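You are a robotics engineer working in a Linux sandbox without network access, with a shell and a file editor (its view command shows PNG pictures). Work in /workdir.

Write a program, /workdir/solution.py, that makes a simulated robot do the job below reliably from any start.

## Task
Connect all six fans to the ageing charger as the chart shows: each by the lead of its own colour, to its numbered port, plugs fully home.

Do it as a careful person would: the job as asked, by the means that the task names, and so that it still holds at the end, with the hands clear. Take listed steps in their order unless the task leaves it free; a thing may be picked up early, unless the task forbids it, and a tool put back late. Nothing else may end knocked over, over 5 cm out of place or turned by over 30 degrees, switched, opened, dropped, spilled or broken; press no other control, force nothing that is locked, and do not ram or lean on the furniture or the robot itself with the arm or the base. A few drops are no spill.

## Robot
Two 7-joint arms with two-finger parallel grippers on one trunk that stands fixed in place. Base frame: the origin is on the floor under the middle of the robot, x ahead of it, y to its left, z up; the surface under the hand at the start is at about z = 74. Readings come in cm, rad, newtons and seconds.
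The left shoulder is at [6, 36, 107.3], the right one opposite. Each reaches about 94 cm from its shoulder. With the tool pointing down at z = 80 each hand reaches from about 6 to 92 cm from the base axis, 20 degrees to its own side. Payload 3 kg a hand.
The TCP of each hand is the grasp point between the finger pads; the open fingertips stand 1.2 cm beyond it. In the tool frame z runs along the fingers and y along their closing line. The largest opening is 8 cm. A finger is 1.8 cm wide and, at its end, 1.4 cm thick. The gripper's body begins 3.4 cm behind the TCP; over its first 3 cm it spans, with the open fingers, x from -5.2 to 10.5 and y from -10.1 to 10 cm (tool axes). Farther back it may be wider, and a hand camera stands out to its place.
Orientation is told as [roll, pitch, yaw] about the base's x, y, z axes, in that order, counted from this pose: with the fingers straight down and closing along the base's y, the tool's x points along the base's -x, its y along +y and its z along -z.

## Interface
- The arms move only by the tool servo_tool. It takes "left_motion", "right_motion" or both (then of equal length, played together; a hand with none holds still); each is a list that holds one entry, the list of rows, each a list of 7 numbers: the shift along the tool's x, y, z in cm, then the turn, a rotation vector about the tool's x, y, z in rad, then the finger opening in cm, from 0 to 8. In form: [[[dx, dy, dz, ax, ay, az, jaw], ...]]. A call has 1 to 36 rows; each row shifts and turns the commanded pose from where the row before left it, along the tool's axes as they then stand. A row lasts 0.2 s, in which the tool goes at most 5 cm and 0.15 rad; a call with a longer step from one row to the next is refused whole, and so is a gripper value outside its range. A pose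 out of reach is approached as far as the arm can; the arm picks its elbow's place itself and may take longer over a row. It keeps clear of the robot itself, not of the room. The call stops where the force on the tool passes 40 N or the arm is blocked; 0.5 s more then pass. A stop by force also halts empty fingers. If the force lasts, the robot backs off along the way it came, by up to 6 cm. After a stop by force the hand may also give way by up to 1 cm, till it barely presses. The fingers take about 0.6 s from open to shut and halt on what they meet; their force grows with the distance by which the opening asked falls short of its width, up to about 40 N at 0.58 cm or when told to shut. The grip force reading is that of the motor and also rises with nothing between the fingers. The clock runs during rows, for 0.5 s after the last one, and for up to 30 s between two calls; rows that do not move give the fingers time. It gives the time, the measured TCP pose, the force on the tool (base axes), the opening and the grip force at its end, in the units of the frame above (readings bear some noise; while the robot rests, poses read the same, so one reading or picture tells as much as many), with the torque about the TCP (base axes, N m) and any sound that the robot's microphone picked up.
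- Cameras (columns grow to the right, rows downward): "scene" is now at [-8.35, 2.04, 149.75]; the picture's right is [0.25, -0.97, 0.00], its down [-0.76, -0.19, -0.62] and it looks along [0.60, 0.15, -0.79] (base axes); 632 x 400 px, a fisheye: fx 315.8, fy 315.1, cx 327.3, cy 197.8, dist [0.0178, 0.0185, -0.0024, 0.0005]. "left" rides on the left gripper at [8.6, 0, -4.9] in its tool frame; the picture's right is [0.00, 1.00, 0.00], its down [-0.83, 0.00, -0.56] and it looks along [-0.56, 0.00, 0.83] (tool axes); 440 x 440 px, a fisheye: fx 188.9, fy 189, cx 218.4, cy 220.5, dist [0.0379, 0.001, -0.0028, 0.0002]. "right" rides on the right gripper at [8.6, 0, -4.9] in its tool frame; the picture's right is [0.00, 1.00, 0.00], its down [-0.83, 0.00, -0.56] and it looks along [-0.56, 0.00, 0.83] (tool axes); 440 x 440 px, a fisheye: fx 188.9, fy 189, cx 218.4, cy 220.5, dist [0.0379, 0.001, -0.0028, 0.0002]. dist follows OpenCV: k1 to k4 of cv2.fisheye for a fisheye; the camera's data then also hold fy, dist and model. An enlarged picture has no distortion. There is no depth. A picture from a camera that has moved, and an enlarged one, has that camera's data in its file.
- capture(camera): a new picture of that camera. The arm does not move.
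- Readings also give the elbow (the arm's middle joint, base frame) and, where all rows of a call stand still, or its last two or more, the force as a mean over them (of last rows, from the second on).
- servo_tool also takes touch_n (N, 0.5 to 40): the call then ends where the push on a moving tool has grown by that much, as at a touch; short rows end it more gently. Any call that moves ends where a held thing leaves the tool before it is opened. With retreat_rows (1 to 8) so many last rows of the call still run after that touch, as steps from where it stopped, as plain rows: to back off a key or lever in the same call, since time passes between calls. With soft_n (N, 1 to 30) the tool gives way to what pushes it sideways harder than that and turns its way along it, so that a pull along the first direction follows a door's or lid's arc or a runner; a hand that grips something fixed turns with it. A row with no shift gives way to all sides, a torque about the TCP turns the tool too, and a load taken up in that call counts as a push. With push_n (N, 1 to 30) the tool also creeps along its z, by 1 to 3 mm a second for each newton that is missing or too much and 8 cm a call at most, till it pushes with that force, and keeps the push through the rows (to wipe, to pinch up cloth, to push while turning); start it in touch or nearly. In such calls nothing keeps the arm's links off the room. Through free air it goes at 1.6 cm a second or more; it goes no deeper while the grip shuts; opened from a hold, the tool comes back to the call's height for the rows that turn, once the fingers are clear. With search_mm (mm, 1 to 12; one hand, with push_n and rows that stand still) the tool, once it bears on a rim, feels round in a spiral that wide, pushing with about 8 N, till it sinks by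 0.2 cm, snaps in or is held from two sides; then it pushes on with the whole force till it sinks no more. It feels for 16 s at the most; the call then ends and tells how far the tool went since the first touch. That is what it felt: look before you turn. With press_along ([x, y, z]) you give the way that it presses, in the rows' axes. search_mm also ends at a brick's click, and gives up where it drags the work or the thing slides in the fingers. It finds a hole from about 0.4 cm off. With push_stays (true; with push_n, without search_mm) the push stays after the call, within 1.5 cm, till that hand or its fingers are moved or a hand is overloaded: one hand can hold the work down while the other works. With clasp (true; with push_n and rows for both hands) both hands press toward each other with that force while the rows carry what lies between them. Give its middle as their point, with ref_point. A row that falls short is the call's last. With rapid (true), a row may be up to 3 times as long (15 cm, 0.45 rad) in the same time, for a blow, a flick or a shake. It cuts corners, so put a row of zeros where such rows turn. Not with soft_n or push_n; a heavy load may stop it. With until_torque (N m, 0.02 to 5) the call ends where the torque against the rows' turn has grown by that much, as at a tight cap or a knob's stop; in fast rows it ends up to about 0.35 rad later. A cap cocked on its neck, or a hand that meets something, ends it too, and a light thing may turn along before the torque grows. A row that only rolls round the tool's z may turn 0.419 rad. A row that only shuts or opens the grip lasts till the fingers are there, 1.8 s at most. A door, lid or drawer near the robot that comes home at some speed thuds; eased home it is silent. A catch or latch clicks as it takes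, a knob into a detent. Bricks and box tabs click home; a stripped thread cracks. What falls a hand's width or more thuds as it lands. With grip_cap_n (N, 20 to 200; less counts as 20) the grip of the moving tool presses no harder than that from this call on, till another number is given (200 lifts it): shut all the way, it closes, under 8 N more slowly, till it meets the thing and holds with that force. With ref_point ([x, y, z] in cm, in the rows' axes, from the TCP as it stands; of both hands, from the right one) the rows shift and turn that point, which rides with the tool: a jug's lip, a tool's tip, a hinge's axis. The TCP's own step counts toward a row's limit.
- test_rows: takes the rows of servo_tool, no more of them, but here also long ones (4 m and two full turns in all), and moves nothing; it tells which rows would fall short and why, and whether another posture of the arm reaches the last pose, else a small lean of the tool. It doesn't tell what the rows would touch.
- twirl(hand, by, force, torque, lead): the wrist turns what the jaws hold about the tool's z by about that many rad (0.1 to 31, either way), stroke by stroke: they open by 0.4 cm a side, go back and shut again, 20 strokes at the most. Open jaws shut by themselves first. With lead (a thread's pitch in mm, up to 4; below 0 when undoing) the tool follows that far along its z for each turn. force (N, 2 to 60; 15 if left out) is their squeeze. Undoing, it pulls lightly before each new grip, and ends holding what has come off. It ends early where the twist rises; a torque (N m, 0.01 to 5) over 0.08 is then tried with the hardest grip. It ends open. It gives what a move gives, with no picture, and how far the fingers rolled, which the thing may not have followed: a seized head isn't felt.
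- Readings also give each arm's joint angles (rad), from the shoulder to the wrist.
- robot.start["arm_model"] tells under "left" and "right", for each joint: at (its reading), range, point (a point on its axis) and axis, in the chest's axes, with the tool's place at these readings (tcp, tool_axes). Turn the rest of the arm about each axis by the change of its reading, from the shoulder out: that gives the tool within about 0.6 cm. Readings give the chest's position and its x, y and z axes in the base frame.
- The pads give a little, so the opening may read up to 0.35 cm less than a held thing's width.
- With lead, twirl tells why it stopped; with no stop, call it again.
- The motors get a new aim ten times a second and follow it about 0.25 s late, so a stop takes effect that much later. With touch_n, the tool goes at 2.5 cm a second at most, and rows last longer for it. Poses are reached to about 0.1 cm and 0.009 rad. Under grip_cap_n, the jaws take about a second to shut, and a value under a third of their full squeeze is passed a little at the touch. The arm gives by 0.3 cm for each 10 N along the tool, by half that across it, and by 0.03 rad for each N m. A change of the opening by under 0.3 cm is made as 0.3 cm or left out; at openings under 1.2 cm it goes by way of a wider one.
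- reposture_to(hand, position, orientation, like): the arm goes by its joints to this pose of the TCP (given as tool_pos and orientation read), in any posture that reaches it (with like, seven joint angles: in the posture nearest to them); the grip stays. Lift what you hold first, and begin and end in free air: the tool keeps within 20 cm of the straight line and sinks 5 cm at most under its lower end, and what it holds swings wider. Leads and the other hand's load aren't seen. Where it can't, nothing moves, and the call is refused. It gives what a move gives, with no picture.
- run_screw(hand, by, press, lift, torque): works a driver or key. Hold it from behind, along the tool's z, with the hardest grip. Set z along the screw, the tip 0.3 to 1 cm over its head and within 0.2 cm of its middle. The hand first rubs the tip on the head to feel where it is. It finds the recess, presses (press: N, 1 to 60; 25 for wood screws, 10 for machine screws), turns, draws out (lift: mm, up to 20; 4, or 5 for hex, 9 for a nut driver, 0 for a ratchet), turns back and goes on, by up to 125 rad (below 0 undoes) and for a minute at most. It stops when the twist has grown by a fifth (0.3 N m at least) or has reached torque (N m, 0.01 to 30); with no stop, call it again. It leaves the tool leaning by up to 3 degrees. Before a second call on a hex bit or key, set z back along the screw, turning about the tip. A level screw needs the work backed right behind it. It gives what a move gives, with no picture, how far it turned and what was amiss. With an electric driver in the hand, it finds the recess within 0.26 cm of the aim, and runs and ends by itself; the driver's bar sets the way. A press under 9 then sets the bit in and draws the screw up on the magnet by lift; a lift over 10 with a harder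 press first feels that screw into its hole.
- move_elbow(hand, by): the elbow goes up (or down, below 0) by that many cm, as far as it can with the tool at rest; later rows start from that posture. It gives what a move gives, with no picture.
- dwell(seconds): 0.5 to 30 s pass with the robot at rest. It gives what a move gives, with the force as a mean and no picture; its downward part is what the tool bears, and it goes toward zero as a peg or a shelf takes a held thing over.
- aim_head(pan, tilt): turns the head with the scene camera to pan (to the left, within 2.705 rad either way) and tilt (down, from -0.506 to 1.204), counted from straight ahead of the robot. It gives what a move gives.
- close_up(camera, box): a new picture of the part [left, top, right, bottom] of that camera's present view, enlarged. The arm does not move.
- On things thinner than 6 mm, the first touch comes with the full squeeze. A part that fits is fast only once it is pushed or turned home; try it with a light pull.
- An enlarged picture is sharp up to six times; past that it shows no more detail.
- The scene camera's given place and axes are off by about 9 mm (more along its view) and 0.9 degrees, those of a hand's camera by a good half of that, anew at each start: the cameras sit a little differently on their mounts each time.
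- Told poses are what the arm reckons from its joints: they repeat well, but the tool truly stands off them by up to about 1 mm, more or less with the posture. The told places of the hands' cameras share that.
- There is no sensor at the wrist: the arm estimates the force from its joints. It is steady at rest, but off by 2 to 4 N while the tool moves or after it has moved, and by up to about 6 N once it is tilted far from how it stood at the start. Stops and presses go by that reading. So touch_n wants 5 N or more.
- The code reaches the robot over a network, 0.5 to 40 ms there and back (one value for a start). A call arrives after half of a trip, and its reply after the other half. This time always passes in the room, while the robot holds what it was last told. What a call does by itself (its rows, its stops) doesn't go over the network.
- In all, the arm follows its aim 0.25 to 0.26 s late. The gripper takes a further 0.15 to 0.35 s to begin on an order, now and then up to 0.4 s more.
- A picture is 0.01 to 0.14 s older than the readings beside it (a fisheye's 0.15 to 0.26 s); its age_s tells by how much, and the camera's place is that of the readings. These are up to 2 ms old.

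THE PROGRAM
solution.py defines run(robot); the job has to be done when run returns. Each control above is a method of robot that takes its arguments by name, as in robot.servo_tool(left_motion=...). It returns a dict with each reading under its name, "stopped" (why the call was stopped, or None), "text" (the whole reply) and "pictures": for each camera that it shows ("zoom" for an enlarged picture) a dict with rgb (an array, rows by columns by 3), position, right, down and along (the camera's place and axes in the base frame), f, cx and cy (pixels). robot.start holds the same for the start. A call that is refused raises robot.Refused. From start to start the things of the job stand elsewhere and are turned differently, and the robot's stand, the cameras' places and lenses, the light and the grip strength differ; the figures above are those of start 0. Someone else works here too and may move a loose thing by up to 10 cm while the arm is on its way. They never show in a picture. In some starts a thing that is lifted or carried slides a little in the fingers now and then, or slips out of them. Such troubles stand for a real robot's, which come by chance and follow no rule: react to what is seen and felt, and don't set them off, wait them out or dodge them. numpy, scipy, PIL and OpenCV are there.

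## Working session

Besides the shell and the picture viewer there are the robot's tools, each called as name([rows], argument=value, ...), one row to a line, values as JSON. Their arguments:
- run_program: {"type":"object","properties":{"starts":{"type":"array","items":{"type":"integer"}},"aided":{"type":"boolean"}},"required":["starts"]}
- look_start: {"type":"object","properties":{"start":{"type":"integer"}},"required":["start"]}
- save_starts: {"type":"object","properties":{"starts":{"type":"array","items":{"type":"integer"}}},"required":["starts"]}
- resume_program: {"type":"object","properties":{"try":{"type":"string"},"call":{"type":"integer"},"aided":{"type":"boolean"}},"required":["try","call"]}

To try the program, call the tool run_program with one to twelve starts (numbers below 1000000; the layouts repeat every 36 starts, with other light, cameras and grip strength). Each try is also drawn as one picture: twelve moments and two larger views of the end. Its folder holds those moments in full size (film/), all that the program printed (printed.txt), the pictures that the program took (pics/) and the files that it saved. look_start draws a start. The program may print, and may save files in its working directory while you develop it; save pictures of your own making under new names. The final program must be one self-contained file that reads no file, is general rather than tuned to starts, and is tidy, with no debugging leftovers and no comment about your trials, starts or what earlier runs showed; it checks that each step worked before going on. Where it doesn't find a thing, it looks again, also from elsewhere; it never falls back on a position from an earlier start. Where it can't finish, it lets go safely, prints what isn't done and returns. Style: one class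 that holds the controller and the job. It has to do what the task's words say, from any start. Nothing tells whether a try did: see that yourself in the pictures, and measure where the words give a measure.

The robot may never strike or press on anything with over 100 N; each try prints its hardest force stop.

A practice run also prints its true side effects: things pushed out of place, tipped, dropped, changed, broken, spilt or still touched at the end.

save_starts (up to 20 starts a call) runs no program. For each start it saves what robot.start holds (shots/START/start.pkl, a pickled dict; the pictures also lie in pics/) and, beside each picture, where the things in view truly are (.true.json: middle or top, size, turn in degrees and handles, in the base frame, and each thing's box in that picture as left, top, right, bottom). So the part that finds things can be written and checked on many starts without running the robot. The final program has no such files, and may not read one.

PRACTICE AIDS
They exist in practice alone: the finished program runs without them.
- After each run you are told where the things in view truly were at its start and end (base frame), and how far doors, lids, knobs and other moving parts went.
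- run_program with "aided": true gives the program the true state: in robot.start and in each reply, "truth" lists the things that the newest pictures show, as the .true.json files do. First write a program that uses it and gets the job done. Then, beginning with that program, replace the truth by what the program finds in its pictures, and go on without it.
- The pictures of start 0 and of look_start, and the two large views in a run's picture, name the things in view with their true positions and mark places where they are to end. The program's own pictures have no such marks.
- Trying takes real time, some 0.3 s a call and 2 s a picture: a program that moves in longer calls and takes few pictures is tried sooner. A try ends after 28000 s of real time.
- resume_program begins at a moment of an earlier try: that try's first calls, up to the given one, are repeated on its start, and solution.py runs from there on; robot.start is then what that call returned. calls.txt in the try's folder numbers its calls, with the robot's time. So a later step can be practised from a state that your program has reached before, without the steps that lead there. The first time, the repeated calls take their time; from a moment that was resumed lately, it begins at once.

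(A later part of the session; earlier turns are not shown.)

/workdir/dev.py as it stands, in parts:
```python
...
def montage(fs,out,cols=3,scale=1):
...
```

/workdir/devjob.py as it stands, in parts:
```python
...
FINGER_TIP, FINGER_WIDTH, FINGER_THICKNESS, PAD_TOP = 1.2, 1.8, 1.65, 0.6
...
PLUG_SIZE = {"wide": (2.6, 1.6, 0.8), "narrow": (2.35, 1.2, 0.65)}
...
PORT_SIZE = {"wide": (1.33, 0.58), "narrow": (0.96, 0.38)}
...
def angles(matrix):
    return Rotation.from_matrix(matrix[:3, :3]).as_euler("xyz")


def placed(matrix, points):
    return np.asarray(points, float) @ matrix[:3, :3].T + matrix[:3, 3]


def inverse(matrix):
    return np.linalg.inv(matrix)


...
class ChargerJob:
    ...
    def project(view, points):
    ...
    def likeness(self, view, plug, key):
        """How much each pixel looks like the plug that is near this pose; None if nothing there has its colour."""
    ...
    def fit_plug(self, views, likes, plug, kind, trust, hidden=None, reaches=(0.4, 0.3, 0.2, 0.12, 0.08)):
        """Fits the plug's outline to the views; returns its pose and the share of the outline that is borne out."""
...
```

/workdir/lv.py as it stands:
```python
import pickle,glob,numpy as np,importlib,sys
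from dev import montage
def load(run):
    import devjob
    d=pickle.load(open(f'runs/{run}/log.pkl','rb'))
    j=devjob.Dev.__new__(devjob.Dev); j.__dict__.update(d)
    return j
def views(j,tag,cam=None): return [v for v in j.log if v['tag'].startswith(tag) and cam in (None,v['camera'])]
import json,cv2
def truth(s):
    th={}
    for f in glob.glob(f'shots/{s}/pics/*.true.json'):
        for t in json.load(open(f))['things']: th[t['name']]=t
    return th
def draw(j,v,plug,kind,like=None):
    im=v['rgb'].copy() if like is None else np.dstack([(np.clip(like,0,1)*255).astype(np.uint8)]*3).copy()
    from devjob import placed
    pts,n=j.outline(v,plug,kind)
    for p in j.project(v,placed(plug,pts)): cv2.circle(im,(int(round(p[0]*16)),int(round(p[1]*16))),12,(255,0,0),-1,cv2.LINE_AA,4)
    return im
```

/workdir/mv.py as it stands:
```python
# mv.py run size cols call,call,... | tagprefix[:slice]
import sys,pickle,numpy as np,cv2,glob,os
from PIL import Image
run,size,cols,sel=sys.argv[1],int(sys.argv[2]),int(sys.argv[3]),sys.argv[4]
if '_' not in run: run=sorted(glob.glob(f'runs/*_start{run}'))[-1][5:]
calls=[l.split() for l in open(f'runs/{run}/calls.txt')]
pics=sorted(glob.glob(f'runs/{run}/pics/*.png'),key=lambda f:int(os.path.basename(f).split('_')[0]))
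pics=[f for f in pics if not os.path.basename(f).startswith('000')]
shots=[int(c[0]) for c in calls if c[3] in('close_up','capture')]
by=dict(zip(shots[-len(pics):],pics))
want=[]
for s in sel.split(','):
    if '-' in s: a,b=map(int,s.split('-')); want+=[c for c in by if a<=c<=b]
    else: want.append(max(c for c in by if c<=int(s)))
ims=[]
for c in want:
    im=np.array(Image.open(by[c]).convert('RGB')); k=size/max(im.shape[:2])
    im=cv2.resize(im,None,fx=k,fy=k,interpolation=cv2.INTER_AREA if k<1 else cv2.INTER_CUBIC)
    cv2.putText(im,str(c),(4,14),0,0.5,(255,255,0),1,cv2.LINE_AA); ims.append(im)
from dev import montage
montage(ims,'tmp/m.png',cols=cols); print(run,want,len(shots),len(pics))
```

```bash
cd /workdir; grep -n "barred" src/*.py | cut -c1-190; grep -A8 TROUBLE runs/027_start10/notes.txt | cut -c1-200 | head -12; python3 brief.py 11 14 | sed -E 's/ 1[0-9]{2}\.[0-9]+ 1[0-9]{2}\.[0-9]+//' | cut -c1-300
```

```text
src/10_arms.py:19:        self.barred = collections.defaultdict(set)
src/50_grasp.py:115:        thickness, choices = FINGER_THICKNESS + 0.15 * len(self.barred[key]), []
src/50_grasp.py:117:            cost += sum(np.interp(abs(along - failed), [0.3, 1.2], [3, 0]) for failed in self.barred[key])
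src/70_job.py:68:            self.barred[key].append(along)
src/70_job.py:76:        self.barred[key] = self.barred[key] + [along] if direct else []
470 #350 TROUBLE Traceback (most recent call last):
  File "solution.py", line 1229, in guarded
    return step()
  File "solution.py", line 1212, in work
    self.connect(key)
    ~~~~~~~~~~~~^^^^^
  File "solution.py", line 1183, in connect
    self.barred[key].append(along)
    ^^^^^^^^^^^^^^^^^^^^^^^
## 027_start11
#156 blue W L s0.97 @-14.5 22.4 0.4 rpy -0.0 0.0 -0.3 | g 2.3 -1.8 0.1 [#167 stop row 6 ( touch 7] down -0.02 -0.03 0.23 w1.50 | h s1.00 1.89 -1.13 rp -0.01 -0.01 | p 0.10 ok
#270 yellow W
#272 yellow W L s0.95 @-6.3 15.6 0.4 rpy -0.0 0.0 -0.6 | g 3.2 -3.0 0.1 INDIRECT anchor -23 26 18 entry -0.5 0.0 w0.18 | lay -15.2 7.6 -1.2
#296 yellow W L s1.00 @-14.0 4.5 0.4 rpy 0.0 0.0 -1.3 | g 1.1 -1.8 0.1 skew0.1 entry 1.0 0.0 w1.52 | h s0.79 1.80 -0.93 rp 0.01 -0.00 + + + | p -0.19 FAIL | h s0.72 1.85 -0.90 rp 0.01 -0.01 [press yelw 0.68] [press bluw 0.08] [press purw 0.04] [press pinw 0.10]
#384 yellow W R s1.00 @-3.6 -1.9 0.9 rpy 0.0 0.4 -0.3 | g 3.2 -3.0 1.6 INDIRECT anchor -15 10 16 entry 0.5 -0.5
#405 yellow W R s0.99 @-3.9 -2.0 0.8 rpy -0.0 0.3 -0.3 | g 3.4 -5.0 1.7 INDIRECT skew-0.3 anchor -15 10 16 entry -1.5 0.0
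#426 yellow W R s1.00 @-3.9 -2.1 0.7 rpy -0.0 0.3 -0.4 | g 3.6 -7.0 1.5 INDIRECT skew-0.6 anchor -15 10 16 w0.20 | lay -13.2 3.4 -1.1
#445 yellow W R s0.98 @-6.7 -2.2 0.8 rpy 0.0 0.3 -0.5 | g 0.3 -1.8 0.9 skew0.1 entry 0.0 -0.5 w0.97 | lay -9.0 -1.4 -0.4 [#466 stop row 10 touch 7]
#469 yellow W R s1.00 @-7.2 -2.2 0.5 rpy 0.0 0.1 -0.7 | g 2.3 -0.5 0.2 INDIRECT skew0.2 anchor -14 10 14 entry 0.0 0.0 w1.52 | lay -7.4 -2.0 -0.3
#495 yellow W R s1.00 @-6.6 -2.2 0.5 rpy 0.0 0.1 -0.4 | g 0.0 -1.8 0.4 entry 0.0 0.0 w1.47 | h s0.89 1.80 -1.00 rp 0.01 0.06 [#519 stop row 13 touch 27] | p -0.63 FAIL | h s0.43 1.79 -0.98 rp 0.02 0.02 [#525 stop row 11 touch 27] | p -0.87 FAIL | h s0.28 1.78 -1.00 rp 0.01 0.05 | lay -9.8 -1.4 -0.4
#533 yellow W R s1.00 @-7.9 -2.8 0.5 rpy 0.0 0.0 -0.9 | g 3.3 -1.8 0.3 skew0.2 entry 0.0 0.0 w1.54 | h s0.55 1.74 -0.94 rp 0.01 0.03 [#557 stop row 12 touch 27] | p -0.66 FAIL | h s0.50 1.77 -0.92 rp 0.09 -0.00 [#563 stop row 12 touch 27] | p -0.59 FAIL | h s0.61 1.74 -0.94 rp 0.09 0.02 [#569 stop r
#575 yellow W
#577 yellow W L s0.98 @-10.6 -3.1 0.5 rpy -0.0 0.0 -1.3 | g 2.3 -0.5 0.2 INDIRECT skew0.1 anchor -12 8 12 w1.52 | lay -7.4 -2.0 -0.3 [#594 stop row 10 touch 7]
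## 027_start14
#29 pink N
#250 yellow W R s0.96 @-8.0 13.4 0.4 rpy -0.0 0.0 0.4 | g -0.0 -1.8 0.1 entry -0.5 -0.5 w1.52 [#269 stop row 5 ( right hand): the held thing left the tool; the comm] [#269 TROUBLE Traceback (most recent call last):]
#272 yellow W R s1.00 @-6.4 12.1 0.4 rpy -0.0 0.0 0.2 | g 2.8 -0.5 0.4 INDIRECT anchor -16 12 10 entry 0.0 0.0 w1.48 | lay -11.7 3.4 -1.1
#297 yellow W R s0.86 @-11.4 2.9 0.5 rpy -0.0 0.1 -1.0 | g -0.0 -1.8 0.4 entry -0.5 -2.5 w1.52 | h s0.97 1.85 -0.88 rp 0.00 -0.02 [#321 stop row 13 touch 27] + + + [#324 stop row 2 ( LIMIT None] | p -0.11 FAIL | h s0.77 2.38 -0.76 rp 0.01 -0.05 [press yelw 0.80]
#334 pink W R s0.94 @-4.4 -22.6 0.4 rpy -0.0 0.0 -0.7 | g 3.5 -6.0 0.1 INDIRECT anchor -10 -19 6 entry -0.0 1.5 w0.18 | lay -14.7 -17.9 -0.8
#357 pink W
#359 pink W R s0.86 @-8.0 -21.8 0.4 rpy -0.0 0.0 -0.7 | g 2.7 -1.2 0.1 INDIRECT skew0.3 anchor -25 -22 18 entry -0.5 -1.0 w1.52 | lay -8.2 -25.1 0.1
#385 pink W R s1.00 @-6.4 -24.8 0.4 rpy 0.0 0.0 -0.1 | g 2.8 -0.5 0.4 INDIRECT anchor -24 -28 18 w1.48 | lay -7.5 -24.3 0.2 [#401 stop row 10 touch 7]
#404 pink W R s0.97 @-6.5 -24.0 0.4 rpy 0.0 0.0 -0.0 | g 2.8 -0.5 0.4 INDIRECT anchor -24 -28 18 w1.48 | lay -7.5 -23.9 0.3 [#420 stop row 10 touch 7]
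#423 pink W R s1.00 @-6.9 -23.5 0.4 rpy -0.0 0.0 0.1 | g 0.0 -1.8 0.1 w1.52 | h s0.96 1.79 -0.88 rp 0.00 0.00 | p 0.08 ok [press whiw 0.03]
#482 yellow W R s0.85 @-3.0 -1.7 0.6 rpy -0.0 0.2 -0.4 | g 3.2 -3.0 0.7 INDIRECT anchor -13 4 10 entry -0.0 -0.5 w0.18 | lay -23.0 1.7 -1.2
#506 yellow W R s0.97 @-20.4 -2.9 0.5 rpy -0.0 0.0 -1.7 | g 2.7 -0.5 0.2 INDIRECT skew0.3 anchor -23 15 18 w1.52 | lay -25.2 -2.6 -0.9 [#522 stop row 10 touch 7]
#525 yellow W R s0.99 @-24.6 -3.6 0.4 rpy 0.0 0.0 -1.2 | g -0.0 -1.8 0.1 w1.52 | h s1.00 1.83 -0.89 rp 0.00 -0.01 | p 0.05 ok 
     #552 seat green n s0.73 0.21 -0.05 0.03 0.08 0.18 
     #557 seat green w s0.98 -0.17 -0.03 0.07 0.03 0.13 [press gren 0.04] + + + [press grew 0.12] 
     #591 seat green n s1.00 -0.17 -0.01 -0.06 -0.07 0.21 [press gren 0.46] [press purn 0.12] 
     #627 seat green n s1.00 -0.23 0.02 -0.02 -0.08 0.22 [#646 heard pop] [press gren 0.43]
```

```bash
cd /workdir && sed -i 's/collections.defaultdict(set)/collections.defaultdict(list)/' src/10_arms.py && python3 brief.py 10 12 16 17 | sed -E 's/ 1[0-9]{2}\.[0-9]+ 1[0-9]{2}\.[0-9]+//' | cut -c1-330
```

```text
## 027_start10
#29 pink N
#115 blue N L s1.00 @-4.2 25.5 0.4 rpy -0.0 0.0 -0.4 | g 2.1 -1.8 0.1 INDIRECT anchor -22 34 18 w1.08 | lay -8.8 31.3 -0.2 [#132 stop row 10 touch 7]
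#135 blue N L s1.00 @-6.8 31.1 0.4 rpy -0.0 -0.0 -0.3 | g 2.1 0.9 0.1 INDIRECT anchor -25 36 18 w1.09 | lay -6.1 38.1 0.1
#217 green W L s1.00 @-4.5 4.7 0.4 rpy 0.0 0.0 0.9 | g 3.9 -7.0 0.1 INDIRECT skew-0.4 anchor -20 -4 18 entry -0.5 0.0 w0.20 | lay -14.7 4.2 0.1
#240 green W
#263 blue N L s1.00 @-7.0 38.0 0.4 rpy -0.0 -0.0 0.1 | g 2.1 0.9 0.1 INDIRECT anchor -25 35 18 w1.10 | lay -6.1 31.3 -0.2
#282 blue N L s1.00 @-7.0 31.5 0.4 rpy -0.0 -0.0 -0.2 | g 2.1 0.9 0.1 INDIRECT anchor -25 35 18 w1.08 | lay -6.2 26.6 -0.4
#301 white W L s0.92 @-7.9 -10.4 0.4 rpy -0.1 0.0 0.5 | g -0.0 -1.8 0.1 entry 1.0 1.5 w1.51 | h s0.92 1.85 -0.85 rp -0.01 -0.01 + + | p 0.22 ok
#331 pink W R s0.95 @-3.8 -30.5 0.5 rpy 0.0 0.0 0.0 | g 3.4 -5.0 0.1 INDIRECT skew-0.2 anchor -22 -35 18 entry 1.0 -1.5 [#349 stop row 6 ( touch 7] down -0.07 0.01 0.26 [#350 TROUBLE Traceback (most recent call last):]
#353 pink W R s0.94 @-3.7 -30.5 0.4 rpy -0.0 0.0 -0.1 | g 3.4 -5.0 0.1 INDIRECT skew-0.2 anchor -22 -25 18 entry 1.0 -1.5 w0.18 | lay -13.2 -33.5 -1.0
#376 pink W R s0.94 @-8.1 -37.5 0.4 rpy 0.0 0.0 -0.9 | g 0.3 -1.8 0.1 skew-0.1 w1.53 | h s0.49 1.94 -0.91 rp -0.01 -0.00 [#394 stop row 11 touch 27] | p -0.57 FAIL | h s0.40 1.88 -0.92 rp -0.15 -0.01 | lay -9.2 -36.2 -1.0
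#402 pink W R s0.93 @-8.2 -37.7 0.5 rpy 0.0 0.1 -0.9 | g 2.0 -0.5 0.3 INDIRECT anchor -20 -23 18 w1.52 | lay -11.4 -38.4 -1.1
#465 blue W L s0.91 @-5.9 22.0 0.4 rpy -0.0 0.0 -0.5 | g 3.2 -3.0 0.1 INDIRECT anchor -24 30 18 [#478 stop row 6 ( touch 7] w0.20 | lay -10.3 27.1 -0.2
#484 blue W L s1.00 @-6.7 26.4 0.4 rpy -0.1 0.0 0.0 | g 2.8 -0.5 0.4 INDIRECT anchor -24 30 18 entry 0.0 -0.0 w1.48 | lay -7.5 25.9 -0.2 [#506 stop row 10 touch 7]
#509 blue W L s1.00 @-6.9 25.6 0.4 rpy -0.0 0.0 -0.1 | g -0.0 -1.8 0.1 w1.51 | h s1.00 1.82 -0.87 rp -0.00 -0.01 | p 0.12 ok 
     #535 seat blue n s1.00 -0.14 0.03 0.11 -0.04 -0.03 + + + [#557 stop row 2 ( LIMIT None] [press blun -0.03] [press grew 0.11] [press whiw 0.13] [press purw 0.11]
## 027_start12
#224 blue W
#226 blue W L s0.90 @-6.5 24.5 0.5 rpy 0.0 0.1 0.5 | g 2.4 -1.8 0.4 INDIRECT skew-0.1 anchor -16 20 10 entry 0.0 -0.0 w1.48 | lay -8.9 17.6 -0.5 [#249 stop row 10 touch 7]
#252 blue W L s0.77 @-7.4 17.9 0.5 rpy 0.1 0.1 0.3 | g -0.0 -1.8 0.4 entry -0.5 2.0 w0.44 | lay -9.0 17.4 0.3 [#272 stop row 10 touch 7]
#275 blue W L s0.86 @-6.5 17.8 0.4 rpy 0.0 0.0 0.4 | g 3.1 -0.5 0.4 INDIRECT skew-0.1 anchor -16 13 10 entry -1.5 1.5 w1.49 | lay -11.5 21.8 0.9 [#298 stop row 10 touch 7]
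#301 white W L s0.92 @-8.6 -16.5 0.4 rpy -0.0 0.0 0.4 | g -0.0 -1.8 0.1 entry 0.0 -0.5 w1.52 | h s0.91 1.85 -0.87 rp -0.00 -0.00 [#325 stop row 13 touch 27] + | p 0.27 ok
#330 pink W R s0.86 @-7.1 -26.3 0.4 rpy -0.0 0.0 -1.2 | g 4.2 -7.0 0.1 INDIRECT skew0.5 anchor -25 -19 18 w0.19 | lay -17.3 -25.4 -0.1 [#347 heard pop] [#347 stop row 10 LIMIT 7] 
     #368 seat pink n s1.00 -0.38 0.16 -0.02 -0.08 -0.06 
     #368 seat white n s0.04 -0.02 0.12 0.02 -0.01 0.03 
     #368 seat white n s0.04 -0.59 0.12 0.11 -0.05 0.07 
     #372 seat white n s0.03 -0.02 -0.06 0.08 -0.02 0.02 
     #372 seat white n s0.02 -0.55 -0.05 -0.02 -0.00 -0.04
#375 pink W L s1.00 @-17.6 -22.7 0.4 rpy -0.0 0.0 -1.7 | g -0.0 -1.8 0.1 w1.52 | h s1.00 1.87 -0.85 rp 0.01 -0.01 [#394 stop row 13 touch 27] + | p 0.34 ok
#426 blue W L s0.99 @-11.0 22.2 0.4 rpy -0.0 0.0 1.0 | g 0.3 -1.8 0.1 skew-0.1 w1.54 | h s0.70 1.89 -0.91 rp -0.01 -0.01 [#445 stop row 13 touch 27] + + + [#448 stop row 3 ( LIMIT None] | p -0.06 FAIL | h s0.90 2.34 -0.87 rp -0.02 0.06 [press bluw 0.89] 
     #479 seat pink n s1.00 -0.37 0.13 -0.06 -0.05 -0.06 [press whiw 0.04] [press yelw 0.13] [press purw 0.14] + + + [press pinn 0.19]
#519 blue W R s1.00 @-2.2 4.2 0.6 rpy 0.0 0.1 -0.2 | g 3.3 -4.0 0.6 INDIRECT skew0.2 anchor -19 11 18 entry 0.0 -0.5
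#540 blue W R s1.00 @-2.2 4.2 0.5 rpy -0.0 0.1 -0.2 | g 3.5 -6.0 0.5 INDIRECT anchor -19 11 18 entry 0.0 -0.5 w0.24 | lay -14.0 6.4 -0.4
#563 blue W R s1.00 @-7.2 3.7 0.6 rpy 0.0 0.1 -0.4 | g -0.0 -1.8 0.6 entry 0.0 -0.5 w1.52 | h s0.92 1.74 -0.85 rp 0.01 -0.05 + + + | p -0.14 FAIL | h s0.68 1.72 -0.80 rp 0.01 -0.11 [press bluw 0.04 snap]
## 027_start16
#29 pink N
#200 yellow W
#202 yellow W L s0.95 @-4.1 10.9 0.4 rpy 0.0 -0.0 1.0 | g 3.4 -5.0 0.1 INDIRECT skew-0.4 anchor -16 10 14 entry -0.5 -0.5 w0.20 | lay -11.9 2.9 -0.9
#268 white W R s0.89 @-7.9 -15.5 0.4 rpy 0.0 0.0 0.0 | g -0.0 -1.8 0.1 entry 0.0 -2.0 w1.52 | h s0.97 1.80 -0.87 rp 0.00 -0.00 + | p 0.13 ok
#298 pink W R s1.00 @-9.0 -26.8 0.4 rpy 0.0 0.0 0.4 | g -0.0 -1.8 0.1 w1.52 | h s0.89 1.81 -0.82 rp 0.00 -0.08 + + + | p 0.29 FAIL | h s0.69 1.67 -0.85 rp 0.00 -0.08 [press pinw 0.57] [press grew 0.00] [press purw 0.05] [press yelw 0.04]
#378 pink W R s0.88 @-2.4 -4.3 0.4 rpy 0.0 0.0 0.3 | g 3.5 -6.0 0.3 INDIRECT anchor -20 -14 18 entry 0.0 0.5 w0.24 | lay -13.8 -7.5 0.6 [#398 stop row 10 touch 7]
#401 pink W R s1.00 @-6.8 -4.2 0.4 rpy 0.0 -0.0 0.4 | g 0.3 -1.8 0.1 skew-0.1 entry -0.0 -0.0 w1.54 | h s0.49 2.00 -0.98 rp -0.01 0.01 + + + | p -0.02 FAIL | h s0.78 1.95 -0.97 rp -0.01 0.01 [press pinw 0.71] [press purw 0.04]
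#472 pink W R s0.87 @-2.4 -4.5 0.4 rpy 0.0 0.0 0.4 | g 3.5 -6.0 0.5 INDIRECT anchor -20 -14 18 entry -0.0 1.0
#493 pink W R s0.85 @-2.4 -4.6 0.4 rpy -0.1 0.0 0.4 | g 3.9 -4.0 0.1 INDIRECT skew-0.3 anchor -20 -14 18 entry 0.0 1.0 w0.20 | lay -11.3 -6.0 0.2
## 027_start17
#114 blue W L s1.00 @-17.3 20.6 0.4 rpy 0.0 0.0 0.4 | g 2.3 -1.8 0.1 [#125 stop row 6 ( touch 7] down -0.00 -0.03 0.21 w1.49 | h s1.00 1.62 -1.10 rp 0.00 -0.06 + + | p 0.37 FAIL | h s0.67 1.20 -1.17 rp -0.00 -0.05 [#141 stop row 10 touch 27] + [press bluw 0.09 snap]
#209 purple N R s0.99 @-5.8 -6.5 0.4 rpy 0.1 0.1 -0.4 | g 3.3 -4.0 0.1 INDIRECT anchor -24 -8 18 w0.27 | lay -11.4 -12.6 -0.3
#229 purple N R s0.94 @-7.5 -14.9 0.4 rpy 0.0 0.1 -0.8 | g 3.3 -4.0 0.4 INDIRECT skew0.1 anchor -25 -8 18 w0.24 | lay -11.6 -6.9 0.2 [#245 stop row 10 touch 7]
#248 purple W
#250 purple N R s1.00 @-6.5 -7.6 0.6 rpy 0.1 0.2 -0.4 | g 1.1 -1.2 0.9 entry 1.0 -1.0 down -0.01 -0.01 0.13
#270 purple N R s1.00 @-6.3 -7.8 0.5 rpy 0.0 0.1 -0.4 | g 3.3 -4.0 0.2 INDIRECT skew0.2 anchor -24 -6 18 entry -0.5 -0.0 w0.27 | lay -11.4 -11.1 -0.2
#293 yellow W L s0.89 @-7.3 17.8 0.4 rpy 0.1 -0.0 0.4 | g 0.3 -1.8 0.1 skew-0.1 entry -0.0 0.5 [#312 stop row 5 ( touch 7] down 0.15 -0.14 0.46 [#312 TROUBLE Traceback (most recent call last):]
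#315 yellow W L s0.91 @-7.4 17.7 0.4 rpy 0.0 0.0 0.6 | g 2.7 -1.8 0.1 INDIRECT skew-0.3 anchor -25 13 18 entry 0.0 0.5 w1.54 | lay -10.6 19.9 0.2
#341 yellow W L s0.91 @-7.8 20.5 0.4 rpy 0.0 0.0 0.8 | g 2.7 -1.8 0.1 INDIRECT skew-0.3 anchor -26 20 18 entry 0.0 -0.5 w1.54 | lay -8.8 17.9 -0.4
#367 yellow W L s0.93 @-5.7 17.7 0.4 rpy 0.1 -0.0 0.3 | g 2.9 -1.2 0.4 INDIRECT anchor -24 14 18 entry 0.0 0.0 w1.49 | lay -8.2 17.9 0.3
#392 purple W
#394 yellow W L s1.00 @-6.7 18.5 0.4 rpy -0.0 0.0 0.5 | g 3.2 -1.2 0.4 INDIRECT skew-0.1 anchor -24 14 18 entry 0.0 0.0 w1.49 | lay -8.2 18.0 0.1 [#417 stop row 10 touch 7]
#420 purple N
#451 pink W R s0.92 @-9.9 -27.0 0.4 rpy -0.0 0.0 -0.9 | g 0.3 -1.8 0.1 skew0.1 entry -0.5 0.0 w1.54 | h s0.55 1.87 -0.83 rp 0.01 0.00 [#476 stop row 13 touch 27] | p -0.64 FAIL | h s0.46 1.96 -0.77 rp 0.06 -0.06 + + + | p 0.43 FAIL | h s0.70 1.84 -0.79 rp 0.04 -0.06 [press pinw 0.92]
#495 purple N R s1.00 @-8.4 -16.4 0.4 rpy 0.0 0.0 -1.5 | g 3.6 -7.0 0.1 INDIRECT skew0.9 anchor -23 -7 18 entry -0.0 0.5 [#512 stop row 6 ( touch 7] down 0.12 0.09 0.48
#515 yellow W L s1.00 @-6.5 18.3 0.4 rpy 0.0 0.0 0.5 | g 2.9 -1.2 0.4 INDIRECT anchor -24 14 18 w1.49 | lay -8.2 18.0 0.2 [#532 stop row 10 touch 7]
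#535 yellow W L s1.00 @-6.6 18.5 0.4 rpy -0.0 0.0 0.5 | g 3.1 -0.5 0.4 INDIRECT skew-0.1 anchor -24 14 18 entry 0.0 -0.0 w1.49 | lay -7.5 18.1 0.1 [#558 stop row 10 touch 7]
#561 purple N R s1.00 @-8.4 -16.4 0.4 rpy 0.0 0.0 -1.5 | g 4.0 -5.0 0.1 INDIRECT skew1.0 anchor -23 -7 18 w0.22 | lay -12.5 -14.7 0.5
#602 yellow W L s0.99 @-6.5 18.3 0.4 rpy -0.0 0.0 0.4 | g 2.9 -1.2 0.4 INDIRECT anchor -24 14 18 w1.49 | lay -8.2 18.0 0.2 [#619 stop row 10 touch 7]
#622 yellow W L s1.00 @-6.7 18.4 0.4 rpy 0.0 0.0 0.5 | g 3.1 -0.5 0.4 INDIRECT skew-0.1 anchor -24 14 18 entry 0.0 0.0 w1.49 | lay -7.5 18.1 0.1 [#645 stop row 10 touch 7]
#648 yellow W L s0.97 @-6.5 18.3 0.4 rpy -0.0 0.0 0.4 | g 2.9 -1.2 0.4 INDIRECT anchor -24 14 18 w1.49 | lay -8.2 18.0 0.2 [#664 stop row 10 touch 7]
#667 yellow W L s1.00 @-6.6 18.3 0.4 rpy 0.0 0.0 0.5 | g 2.9 -1.2 0.4 INDIRECT anchor -24 14 18 w1.49 | lay -8.2 18.0 0.2 [#683 stop row 10 touch 7]
#686 yellow W L s1.00 @-6.7 18.3 0.4 rpy -0.0 0.0 0.5 | g 2.9 -1.2 0.4 INDIRECT anchor -24 14 18 w1.49 | lay -8.2 18.0 0.2 [#702 stop row 10 touch 7] [press grew 0.04] [press bluw 0.05]
#746 pink W
#751 pink W
#753 pink W
#757 pink W
#761 pink W
#765 pink W
#769 pink W
#773 pink W
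#777 pink W
#781 pink W R s0.00 @-2.9 -28.5 0.5 rpy 0.0 0.0 -0.1
#792 pink W R s0.98 @-2.6 -4.2 0.7 rpy -0.0 0.2 0.3 | g 3.3 -4.0 1.2 INDIRECT skew0.1 anchor -10 -8 8 entry 0.5 0.5 [#810 TROUBLE Traceback (most recent call last):] [#819 stop row 11 touch 27] [press grew 0.00] [press bluw 0.04]
```

```bash
cd /workdir && grep -A22 "#296 =====" runs/027_start11/notes.txt | cut -c1-190; echo; grep -A22 "#297 =====" runs/027_start14/notes.txt | cut -c1-190; tail -22 runs/027_start14/notes.txt | cut -c1-160
```

```text
414 #296 ===== ('yellow', 'wide') 134.31 139.41
424 #304 inspect ('yellow', 'wide') left 1.0 [-13.992   4.47    0.403] [ 0.019  0.001 -1.328]
424 #304 grip (np.float64(1.15), -1.8, np.float64(0.12), np.float64(2.71), np.True_, array([-0.019,  0.003,  0.15 ]))
424 #304 entry [1. 0.]
438 #314 down [ 0.029 -0.033  0.073] [-0.037 -0.005 -0.011]
439 #315 took 1.52 [ 1.728  0.    -0.937]
444 #318 held 0.794 1.52 [ 1.804 -0.101 -0.928] [ 0.013 -0.004 -0.004] prior [ 1.728  0.    -0.937] [0.    0.001 0.   ]
444 #318 mouth [-0.    0.01 -0.01]
449 #321 harder -0.296 -22.7
451 #322 harder -0.256 -28.8
452 #323 harder -0.216 -35.6
453 #324 push [0.0, 0.0] [-0.194 -0.203 -0.592] [-39.    4.1   2.4] None
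453 #325 held 0.724 1.52 [ 1.853  0.027 -0.898] [ 0.012 -0.012 -0.003] prior [ 1.804 -0.101 -0.928] [ 0.013 -0.004 -0.004]
462 #331 press ('yellow', 'wide') [ 0.684 -0.005 -0.059] [-0.8 -2.4  0.3] None
470 #338 seat ('green', 'narrow') 1.0 [ 0.046 -0.106 -0.032] [-0.016 -0.     0.002]
470 #338 seat ('yellow', 'narrow') 1.0 [ 0.078 -0.022 -0.1  ] [-0.014 -0.004 -0.004]
470 #338 seat ('blue', 'narrow') 1.0 [ 0.105 -0.006 -0.061] [ 0.015 -0.031 -0.012]
475 #342 seat ('white', 'wide') 1.0 [ 0.071  0.016 -0.02 ] [ 0.021 -0.001 -0.002]
475 #342 seat ('green', 'wide') 1.0 [0.036 0.011 0.017] [-0.042 -0.001 -0.044]
475 #342 seat ('blue', 'wide') 1.0 [ 0.012  0.046 -0.048] [-0.011  0.032 -0.071]
484 #347 seat ('purple', 'wide') 1.0 [-0.005 -0.017  0.048] [0.054 0.036 0.087]
484 #347 seat ('pink', 'wide') 1.0 [ 0.063  0.009 -0.021] [-0.005  0.07   0.003]
493 #355 seat ('white', 'narrow') 1.0 [ 0.046  0.005 -0.058] [0.044 0.006 0.001]

399 #297 ===== ('yellow', 'wide') 139.59 132.8
408 #305 inspect ('yellow', 'wide') right 0.858 [-11.444   2.945   0.531] [-0.011  0.065 -1.019]
408 #305 grip (np.float64(-0.01), -1.8, np.float64(0.36), np.float64(2.41), np.True_, array([0.011, 0.   , 0.   ]))
408 #305 entry [-0.5 -2.5]
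422 #314 down [-0.041  0.074 -0.028] [ 0.025  0.069 -0.016]
423 #315 took 1.52 [ 1.845  0.    -0.894]
428 #318 held 0.966 1.52 [ 1.847 -0.006 -0.883] [ 0.004 -0.019 -0.001] prior [ 1.845  0.    -0.894] [0.    0.002 0.   ]
428 #318 mouth [0.   0.02 0.  ]
434 #321 stopped stopped in row 13  touch 27
434 #321 harder -0.398 -4.2
436 #322 harder -0.238 -34.2
438 #323 harder -0.148 -39.0
438 #324 stopped stopped in row 2 ( LIMIT None
438 #324 push [0.0, 0.0] [-0.106  0.02  -0.618] [-5.7 -1.2  3.1] None
438 #325 held 0.765 1.52 [ 2.379  0.018 -0.76 ] [ 0.011 -0.046 -0.002] prior [ 1.847 -0.006 -0.883] [ 0.004 -0.019 -0.001]
447 #331 press ('yellow', 'wide') [ 0.803  0.043 -0.081] [-1.7  1.3 -1.4] None
451 #334 ===== ('pink', 'wide') 139.59 130.5
460 #342 inspect ('pink', 'wide') right 0.936 [ -4.435 -22.587   0.407] [-0.014  0.008 -0.66 ]
460 #342 grip (np.float64(3.54), -6.0, np.float64(0.05), np.float64(1.4), False, array([ 0.014, -0.008,  0.056]))
462 #344 anchor [ -9.75 -19.25] 6.0 False
462 #344 entry [-0.   1.5]
472 #351 down [-0.075 -0.052  0.038] [-0.004 -0.074  0.02 ]
474 #352 took 0.18 [ 7.66   0.    -0.859]
878 #632 seat ('blue', 'wide') 0.99 [ 0.007  0.022 -0.145] [-0.009  0.033  0.011]
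878 #632 seat ('green', 'wide') 0.959 [ 0.05   0.036 -0.011] [-0.024 -0.05  -0.008]
878 #632 seat ('white', 'wide') 1.0 [-0.091  0.065 -0.136] [-0.02  -0.064 -0.093]
882 #636 seat ('yellow', 'wide') 1.0 [0.058 0.044 0.019] [-0.019 -0.009 -0.001]
882 #636 seat ('pink', 'wide') 1.0 [ 0.046  0.046 -0.051] [-0.004  0.034  0.03 ]
882 #636 seat ('purple', 'wide') 1.0 [ 0.052  0.012 -0.031] [-0.028  0.008  0.02 ]
887 #640 seat ('pink', 'narrow') 1.0 [ 0.094  0.019 -0.024] [-0.027 -0.009  0.   ]
887 #640 seat ('white', 'narrow') 1.0 [ 0.084  0.054 -0.051] [-0.003 -0.002 -0.004]
887 #640 seat ('purple', 'narrow') 1.0 [ 0.094 -0.082  0.036] [ 0.062 -0.061 -0.022]
900 #646 heard pop
900 #646 press ('green', 'narrow') [ 0.427  0.208 -0.1  ] [-1.2 -0.4  0.1] None
907 #653 seat ('blue', 'narrow') 1.0 [ 0.067  0.011 -0.096] [ 0.097 -0.01   0.006]
907 #653 seat ('yellow', 'narrow') 1.0 [ 0.039 -0.066 -0.095] [-0.01   0.007 -0.003]
920 #662 seat ('blue', 'wide') 1.0 [-0.007  0.011 -0.113] [-0.008  0.016  0.01 ]
920 #662 seat ('green', 'wide') 0.969 [ 0.039  0.039 -0.017] [-0.026 -0.047 -0.008]
920 #662 seat ('white', 'wide') 1.0 [-0.102  0.059 -0.128] [-0.015 -0.068 -0.092]
924 #666 seat ('yellow', 'wide') 1.0 [ 0.046  0.045 -0.001] [-0.013 -0.006 -0.   ]
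924 #666 seat ('pink', 'wide') 1.0 [ 0.032  0.045 -0.044] [-0.008  0.028  0.03 ]
924 #666 seat ('purple', 'wide') 1.0 [ 0.036  0.021 -0.01 ] [-0.018 -0.005  0.027]
929 #670 seat ('pink', 'narrow') 1.0 [ 0.076  0.032 -0.029] [-0.025 -0.002 -0.003]
929 #670 seat ('white', 'narrow') 1.0 [ 0.061  0.074 -0.029] [-0.01  -0.004 -0.003]
929 #670 seat ('purple', 'narrow') 1.0 [ 0.058 -0.052  0.054] [ 0.055 -0.057 -0.007]
```

```bash
cd /workdir && cat > tmp/h1.py <<'E'
# refit held views with other trusts
from lv import *
from devjob import *
import sys,re
ims=[]
for run in sys.argv[1:]:
  j=load(run); j.note=lambda *a:None
  for v in j.log:
    if 'fit' not in v: continue
    key=v['key']; kind=key[1]; held=v['held']; fingers=v['hand']; gap=v['width']; j.bench=v['bench']
    def hidden(points):
        rays = v["pose"][:3, 3] + (points - v["pose"][:3, 3]) * np.linspace(0.6, 1, 60)[:, None, None]
        x, y, z = np.moveaxis(placed(inverse(fingers), rays), -1, 0)
        return ((np.abs(x) < 1.0) & (z > -1.3) & (np.abs(y) - gap / 2 > np.where(z < PAD_TOP, -0.1, 0.7))).any(0)
    like=j.likeness(v,fingers@held,key)
    out=[]
    for trust in ([0.15,0.05,0.04,0.01 if gap < PLUG_SIZE[kind][1] - 0.05 else 0.1,0.02,0.005],[0.15,0.1,0.04,0.02,0.02,0.06]):
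        p,s=j.fit_plug([v],[like],fingers@held,kind,np.array(trust),hidden); h=inverse(fingers)@p
        out.append((s,h))
    if out[0][0]<0.9 or abs(angles(out[1][1])[2])>0.02:
        print(run[4:],v['call'],key[0][:3],kind[0],gap,*[f"| {s:.2f} {h[:3,3].round(2)} {angles(h).round(2)}" for s,h in out])
E
PYTHONPATH=$PYTHONPATH:. python3 tmp/h1.py 027_start{10,11,12,14,16,17} 2>&1 | cut -c1-170; python3 mv.py 027_start11 400 3 318,325,516; cp tmp/m.png tmp/m1.png; python3 mv.py 027_start14 400 3 318,325,331
```

```text
start10 67 whi n 1.08 | 0.78 [ 1.24  0.   -0.94] [ 0.    0.02 -0.  ] | 0.78 [ 1.24 -0.   -0.94] [ 0.    0.02 -0.  ]
start10 88 pur n 1.08 | 1.00 [ 0.78  0.   -1.  ] [-0.   -0.02  0.  ] | 1.00 [ 0.78  0.05 -1.  ] [-0.   -0.02  0.03]
start10 322 whi w 1.51 | 0.92 [ 1.85  0.01 -0.85] [-0.   -0.02  0.  ] | 0.93 [ 1.85  0.01 -0.85] [-0.   -0.02  0.03]
start10 391 pin w 1.53 | 0.49 [ 1.94  0.11 -0.91] [-0.01 -0.    0.  ] | 1.00 [ 1.87  0.19 -0.9 ] [-0.   -0.02  0.17]
start10 397 pin w 1.55 | 0.39 [ 1.88  0.12 -0.92] [-0.15 -0.01  0.  ] | 0.63 [ 1.89  0.13 -0.92] [-0.04 -0.01  0.12]
start10 436 pin w 1.51 | 1.00 [ 1.95  0.03 -0.92] [-0.   -0.01  0.  ] | 1.00 [ 1.94  0.02 -0.92] [ 0.01 -0.01  0.03]
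start11 44 pin n 1.1 | 0.89 [ 0.61  0.08 -0.92] [ 0.   -0.02 -0.  ] | 1.00 [ 0.56  0.05 -0.91] [ 0.01 -0.04 -0.02]
start11 65 whi n 1.1 | 0.84 [ 0.78  0.07 -0.93] [ 0.   -0.02 -0.  ] | 0.89 [ 0.79  0.05 -0.93] [-0.   -0.02 -0.01]
start11 171 blu w 1.5 | 1.00 [ 1.89  0.1  -1.13] [-0.01 -0.01  0.  ] | 1.00 [ 1.88  0.09 -1.13] [-0.01 -0.01  0.03]
start11 193 yel n 1.08 | 0.89 [ 0.86  0.02 -0.98] [-0.   -0.02 -0.  ] | 0.83 [ 0.88  0.03 -0.98] [ 0.   -0.02  0.01]
start11 318 yel w 1.52 | 0.79 [ 1.8  -0.1  -0.93] [ 0.01 -0.   -0.  ] | 1.00 [ 1.79 -0.08 -0.92] [-0.   -0.01 -0.1 ]
start11 325 yel w 1.52 | 0.72 [ 1.85  0.03 -0.9 ] [ 0.01 -0.01 -0.  ] | 0.73 [ 1.87  0.05 -0.9 ] [ 0.01 -0.01 -0.01]
start11 516 yel w 1.47 | 0.88 [ 1.8  -0.05 -1.  ] [ 0.01  0.06 -0.  ] | 1.00 [ 1.79 -0.07 -1.  ] [-0.    0.05 -0.09]
start11 522 yel w 1.54 | 0.43 [ 1.79 -0.11 -0.98] [ 0.02  0.02 -0.  ] | 0.97 [ 1.7  -0.2  -0.96] [ 0.01 -0.   -0.22]
start11 528 yel w 1.54 | 0.28 [ 1.78 -0.1  -1.  ] [ 0.01  0.05 -0.  ] | 0.52 [ 1.73 -0.07 -0.99] [ 0.03  0.01 -0.14]
start11 554 yel w 1.54 | 0.55 [ 1.74 -0.07 -0.94] [ 0.01  0.03 -0.  ] | 1.00 [ 1.76 -0.15 -0.96] [-0.    0.03 -0.19]
start11 560 yel w 1.56 | 0.50 [ 1.77 -0.11 -0.92] [ 0.09 -0.   -0.  ] | 1.00 [ 1.75 -0.19 -0.93] [-0.    0.   -0.23]
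start11 566 yel w 1.54 | 0.61 [ 1.74 -0.16 -0.94] [ 0.09  0.02 -0.  ] | 0.94 [ 1.71 -0.17 -0.93] [ 0.04  0.03 -0.17]
start12 65 whi n 1.12 | 0.89 [ 0.86  0.03 -0.92] [ 0.   -0.01 -0.  ] | 0.86 [ 0.87  0.   -0.92] [ 0.   -0.01 -0.02]
start12 107 pur w 1.54 | 0.93 [ 1.02  0.04 -0.89] [-0. -0. -0.] | 1.00 [ 1.03 -0.   -0.89] [-0.01 -0.   -0.03]
start12 391 pin w 1.52 | 1.00 [ 1.87 -0.09 -0.85] [ 0.01 -0.01 -0.  ] | 1.00 [ 1.86 -0.08 -0.85] [-0.   -0.01 -0.04]
start12 442 blu w 1.54 | 0.70 [ 1.89  0.12 -0.91] [-0.01 -0.01  0.  ] | 1.00 [ 1.86  0.09 -0.91] [-0.   -0.02  0.13]
start12 449 blu w 1.54 | 0.90 [ 2.34  0.03 -0.87] [-0.02  0.06  0.  ] | 0.87 [ 2.34 -0.   -0.87] [-0.01  0.06  0.04]
start12 584 blu w 1.52 | 0.92 [ 1.74 -0.05 -0.85] [ 0.01 -0.05 -0.  ] | 1.00 [ 1.74 -0.04 -0.85] [ 0.01 -0.05 -0.05]
start12 591 blu w 1.54 | 0.68 [ 1.72 -0.1  -0.8 ] [ 0.01 -0.11 -0.01] | 1.00 [ 1.71 -0.07 -0.8 ] [ 0.03 -0.13 -0.08]
start14 152 blu w 1.52 | 1.00 [ 1.8  -0.02 -0.84] [ 0. -0.  0.] | 1.00 [ 1.8  -0.03 -0.84] [ 0.01 -0.    0.02]
start14 179 yel n 1.07 | 0.78 [ 0.84 -0.02 -1.01] [-0. -0.  0.] | 0.94 [ 0.72 -0.03 -0.99] [-0.01 -0.04  0.  ]
start14 201 whi w 1.52 | 0.96 [ 1.92  0.03 -0.97] [ 0.01 -0.01 -0.  ] | 0.96 [ 1.93  0.07 -0.98] [ 0.01 -0.01 -0.04]
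start14 318 yel w 1.52 | 0.97 [ 1.85 -0.01 -0.88] [ 0.   -0.02 -0.  ] | 1.00 [ 1.84  0.01 -0.88] [ 0.   -0.02 -0.02]
start14 325 yel w 1.52 | 0.76 [ 2.38  0.02 -0.76] [ 0.01 -0.05 -0.  ] | 0.43 [ 1.76  0.08 -0.89] [ 0.01 -0.03 -0.02]
start16 46 whi n 1.08 | 0.83 [ 0.77  0.06 -0.98] [-0.   -0.02 -0.  ] | 0.89 [ 0.78 -0.02 -0.98] [-0.01 -0.02 -0.05]
start16 88 pin n 1.08 | 1.00 [ 0.91  0.08 -1.06] [ 0.   -0.01 -0.  ] | 0.94 [ 0.88  0.04 -1.05] [ 0.   -0.02 -0.03]
start16 313 pin w 1.52 | 0.89 [ 1.81  0.07 -0.83] [ 0.   -0.08 -0.  ] | 0.91 [ 1.81  0.08 -0.82] [ 0.   -0.08 -0.  ]
start16 320 pin w 1.52 | 0.69 [ 1.67  0.02 -0.85] [ 0.   -0.08 -0.  ] | 0.69 [ 1.68  0.02 -0.85] [ 0.01 -0.08 -0.  ]
start16 423 pin w 1.54 | 0.49 [ 2.    0.12 -0.98] [-0.01  0.01  0.  ] | 1.00 [ 1.91  0.26 -0.97] [ 0.   -0.    0.18]
start16 430 pin w 1.52 | 0.78 [ 1.95  0.05 -0.97] [-0.01  0.01  0.  ] | 0.76 [ 1.97  0.04 -0.98] [-0.01  0.01  0.01]
start17 135 blu w 1.49 | 0.67 [ 1.2   0.09 -1.17] [-0.   -0.05  0.  ] | 0.67 [ 1.22  0.07 -1.17] [ 0.   -0.05  0.02]
start17 181 yel n 1.08 | 0.89 [ 0.81  0.08 -0.97] [ 0.   -0.02 -0.  ] | 0.84 [ 0.84  0.06 -0.97] [ 0.   -0.   -0.02]
start17 473 pin w 1.54 | 0.55 [ 1.87 -0.01 -0.83] [ 0.01  0.   -0.  ] | 1.00 [ 1.86 -0.26 -0.84] [ 0.    0.   -0.18]
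start17 479 pin w 1.57 | 0.45 [ 1.96 -0.02 -0.77] [ 0.06 -0.06 -0.  ] | 0.98 [ 1.93 -0.27 -0.78] [ 0.01 -0.07 -0.19]
start17 486 pin w 1.51 | 0.70 [ 1.84 -0.09 -0.79] [ 0.04 -0.06 -0.  ] | 0.67 [ 1.85 -0.12 -0.8 ] [ 0.04 -0.06  0.02]
027_start11 [318, 325, 516] 179 179
027_start14 [318, 325, 325] 171 171
```

View /workdir/tmp/m1.png

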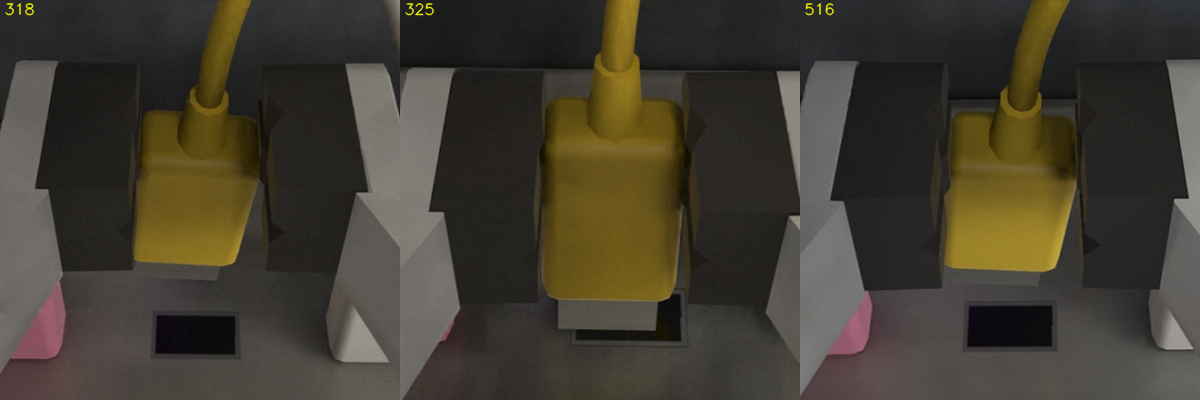

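View /workdir/tmp/m.png

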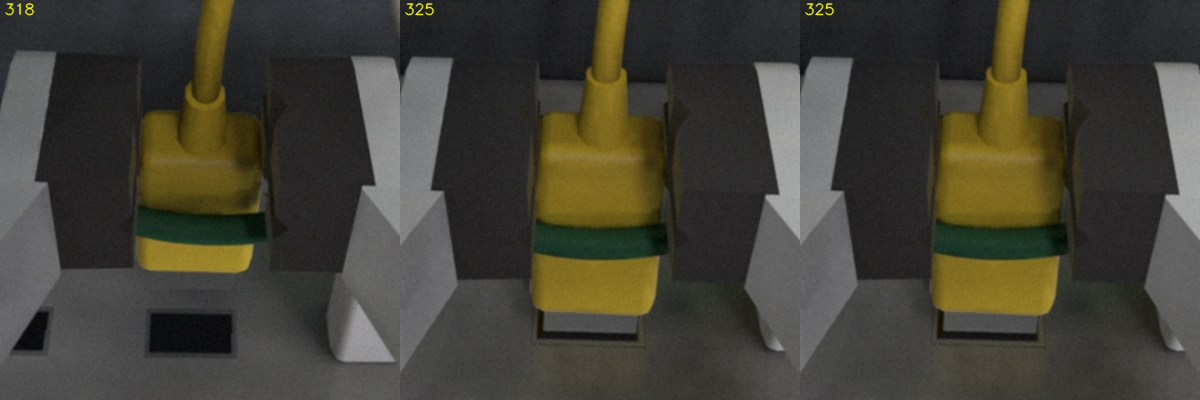

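```bash
cd /workdir && cat > tmp/h2.py <<'E'
# overlay expected port and fitted plug on held views
from lv import *
from devjob import *
import sys
ims=[]
for arg in sys.argv[1:]:
  run,calls=arg.split(':'); j=load(run)
  for c in map(int,calls.split(',')):
    v=[v for v in j.log if v['call']==c][0]; key=v['key']; port=v['bench']@j.ports[key]
    k=400/max(v['rgb'].shape[:2]); im=cv2.resize(v['rgb'],None,fx=k,fy=k); w,h=np.array(PORT_SIZE[key[1]])/2
    def poly(p,col): cv2.polylines(im,[((j.project(v,p)+.5)*k).round().astype(np.int32)],True,col,1)
    poly(placed(port,[[0,-w,-h],[0,w,-h],[0,w,h],[0,-w,h]]),(255,0,0))
    L,W,H=np.array(PLUG_SIZE[key[1]])/2; T=v['hand']@v['fit']
    poly(placed(T,[[-L,-W,H],[-L,W,H],[L,W,H],[L,-W,H]]),(0,255,255))
    cv2.putText(im,f"{run[4:]} {c}",(4,14),0,.5,(255,255,0),1); ims.append(im)
    print(run,c,'hand in port',(inverse(port)@v['hand'])[:3,3].round(2),angles(inverse(port)@v['hand']).round(3))
montage(ims,'tmp/m.png',cols=3)
E
PYTHONPATH=$PYTHONPATH:. python3 tmp/h2.py 027_start11:318,325 027_start14:325 027_start16:313,320,430; grep -h " push " runs/02[67]_start*/notes.txt | awk '/snap/' | sed -E 's/.*\] \[(.*)\] \[(.*)\].*/\1 \2/' | awk '{n++; if(n%9==0) print}' 
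```

```text
027_start11 318 hand in port [-6.08 -0.05  0.81] [-0.003 -0.001  0.001]
027_start11 325 hand in port [-3.3  -0.19  0.51] [-0.012  0.029 -0.013]
027_start14 325 hand in port [-3.26  0.01  0.31] [-0.01   0.054  0.014]
027_start16 313 hand in port [-6.31 -0.    0.94] [-0.001 -0.001 -0.002]
027_start16 320 hand in port [-2.79 -0.02  0.64] [-0.005  0.096 -0.001]
027_start16 430 hand in port [-3.31  0.02  0.65] [0.007 0.017 0.019]
 0.121 -0.007 -0.218 -16.3   4.5   3.6
 0.155 -0.028 -0.046 -18.5   3.    4.7
 0.185 -0.001 -0.06  -20.2  -1.    4.4
 0.08  -0.048 -0.239 -16.4  -3.1   3.4
 0.195 -0.173 -0.131 -18.    0.   -0.7
 0.108 -0.038 -0.039 -18.5   4.9   5.2
 0.072  0.145 -0.176 -20.6  -1.8   3.4
 0.217  0.086 -0.014 -19.3   0.    6.2
 0.272 -0.026 -0.368 -21.4   3.8   1.7
 0.275 -0.03   0.002 -15.9   1.4   1.4
 0.108  0.063 -0.109 -12.   -0.8   2.7
 0.219  0.129 -0.054 -16.9  -2.6   6.6
```

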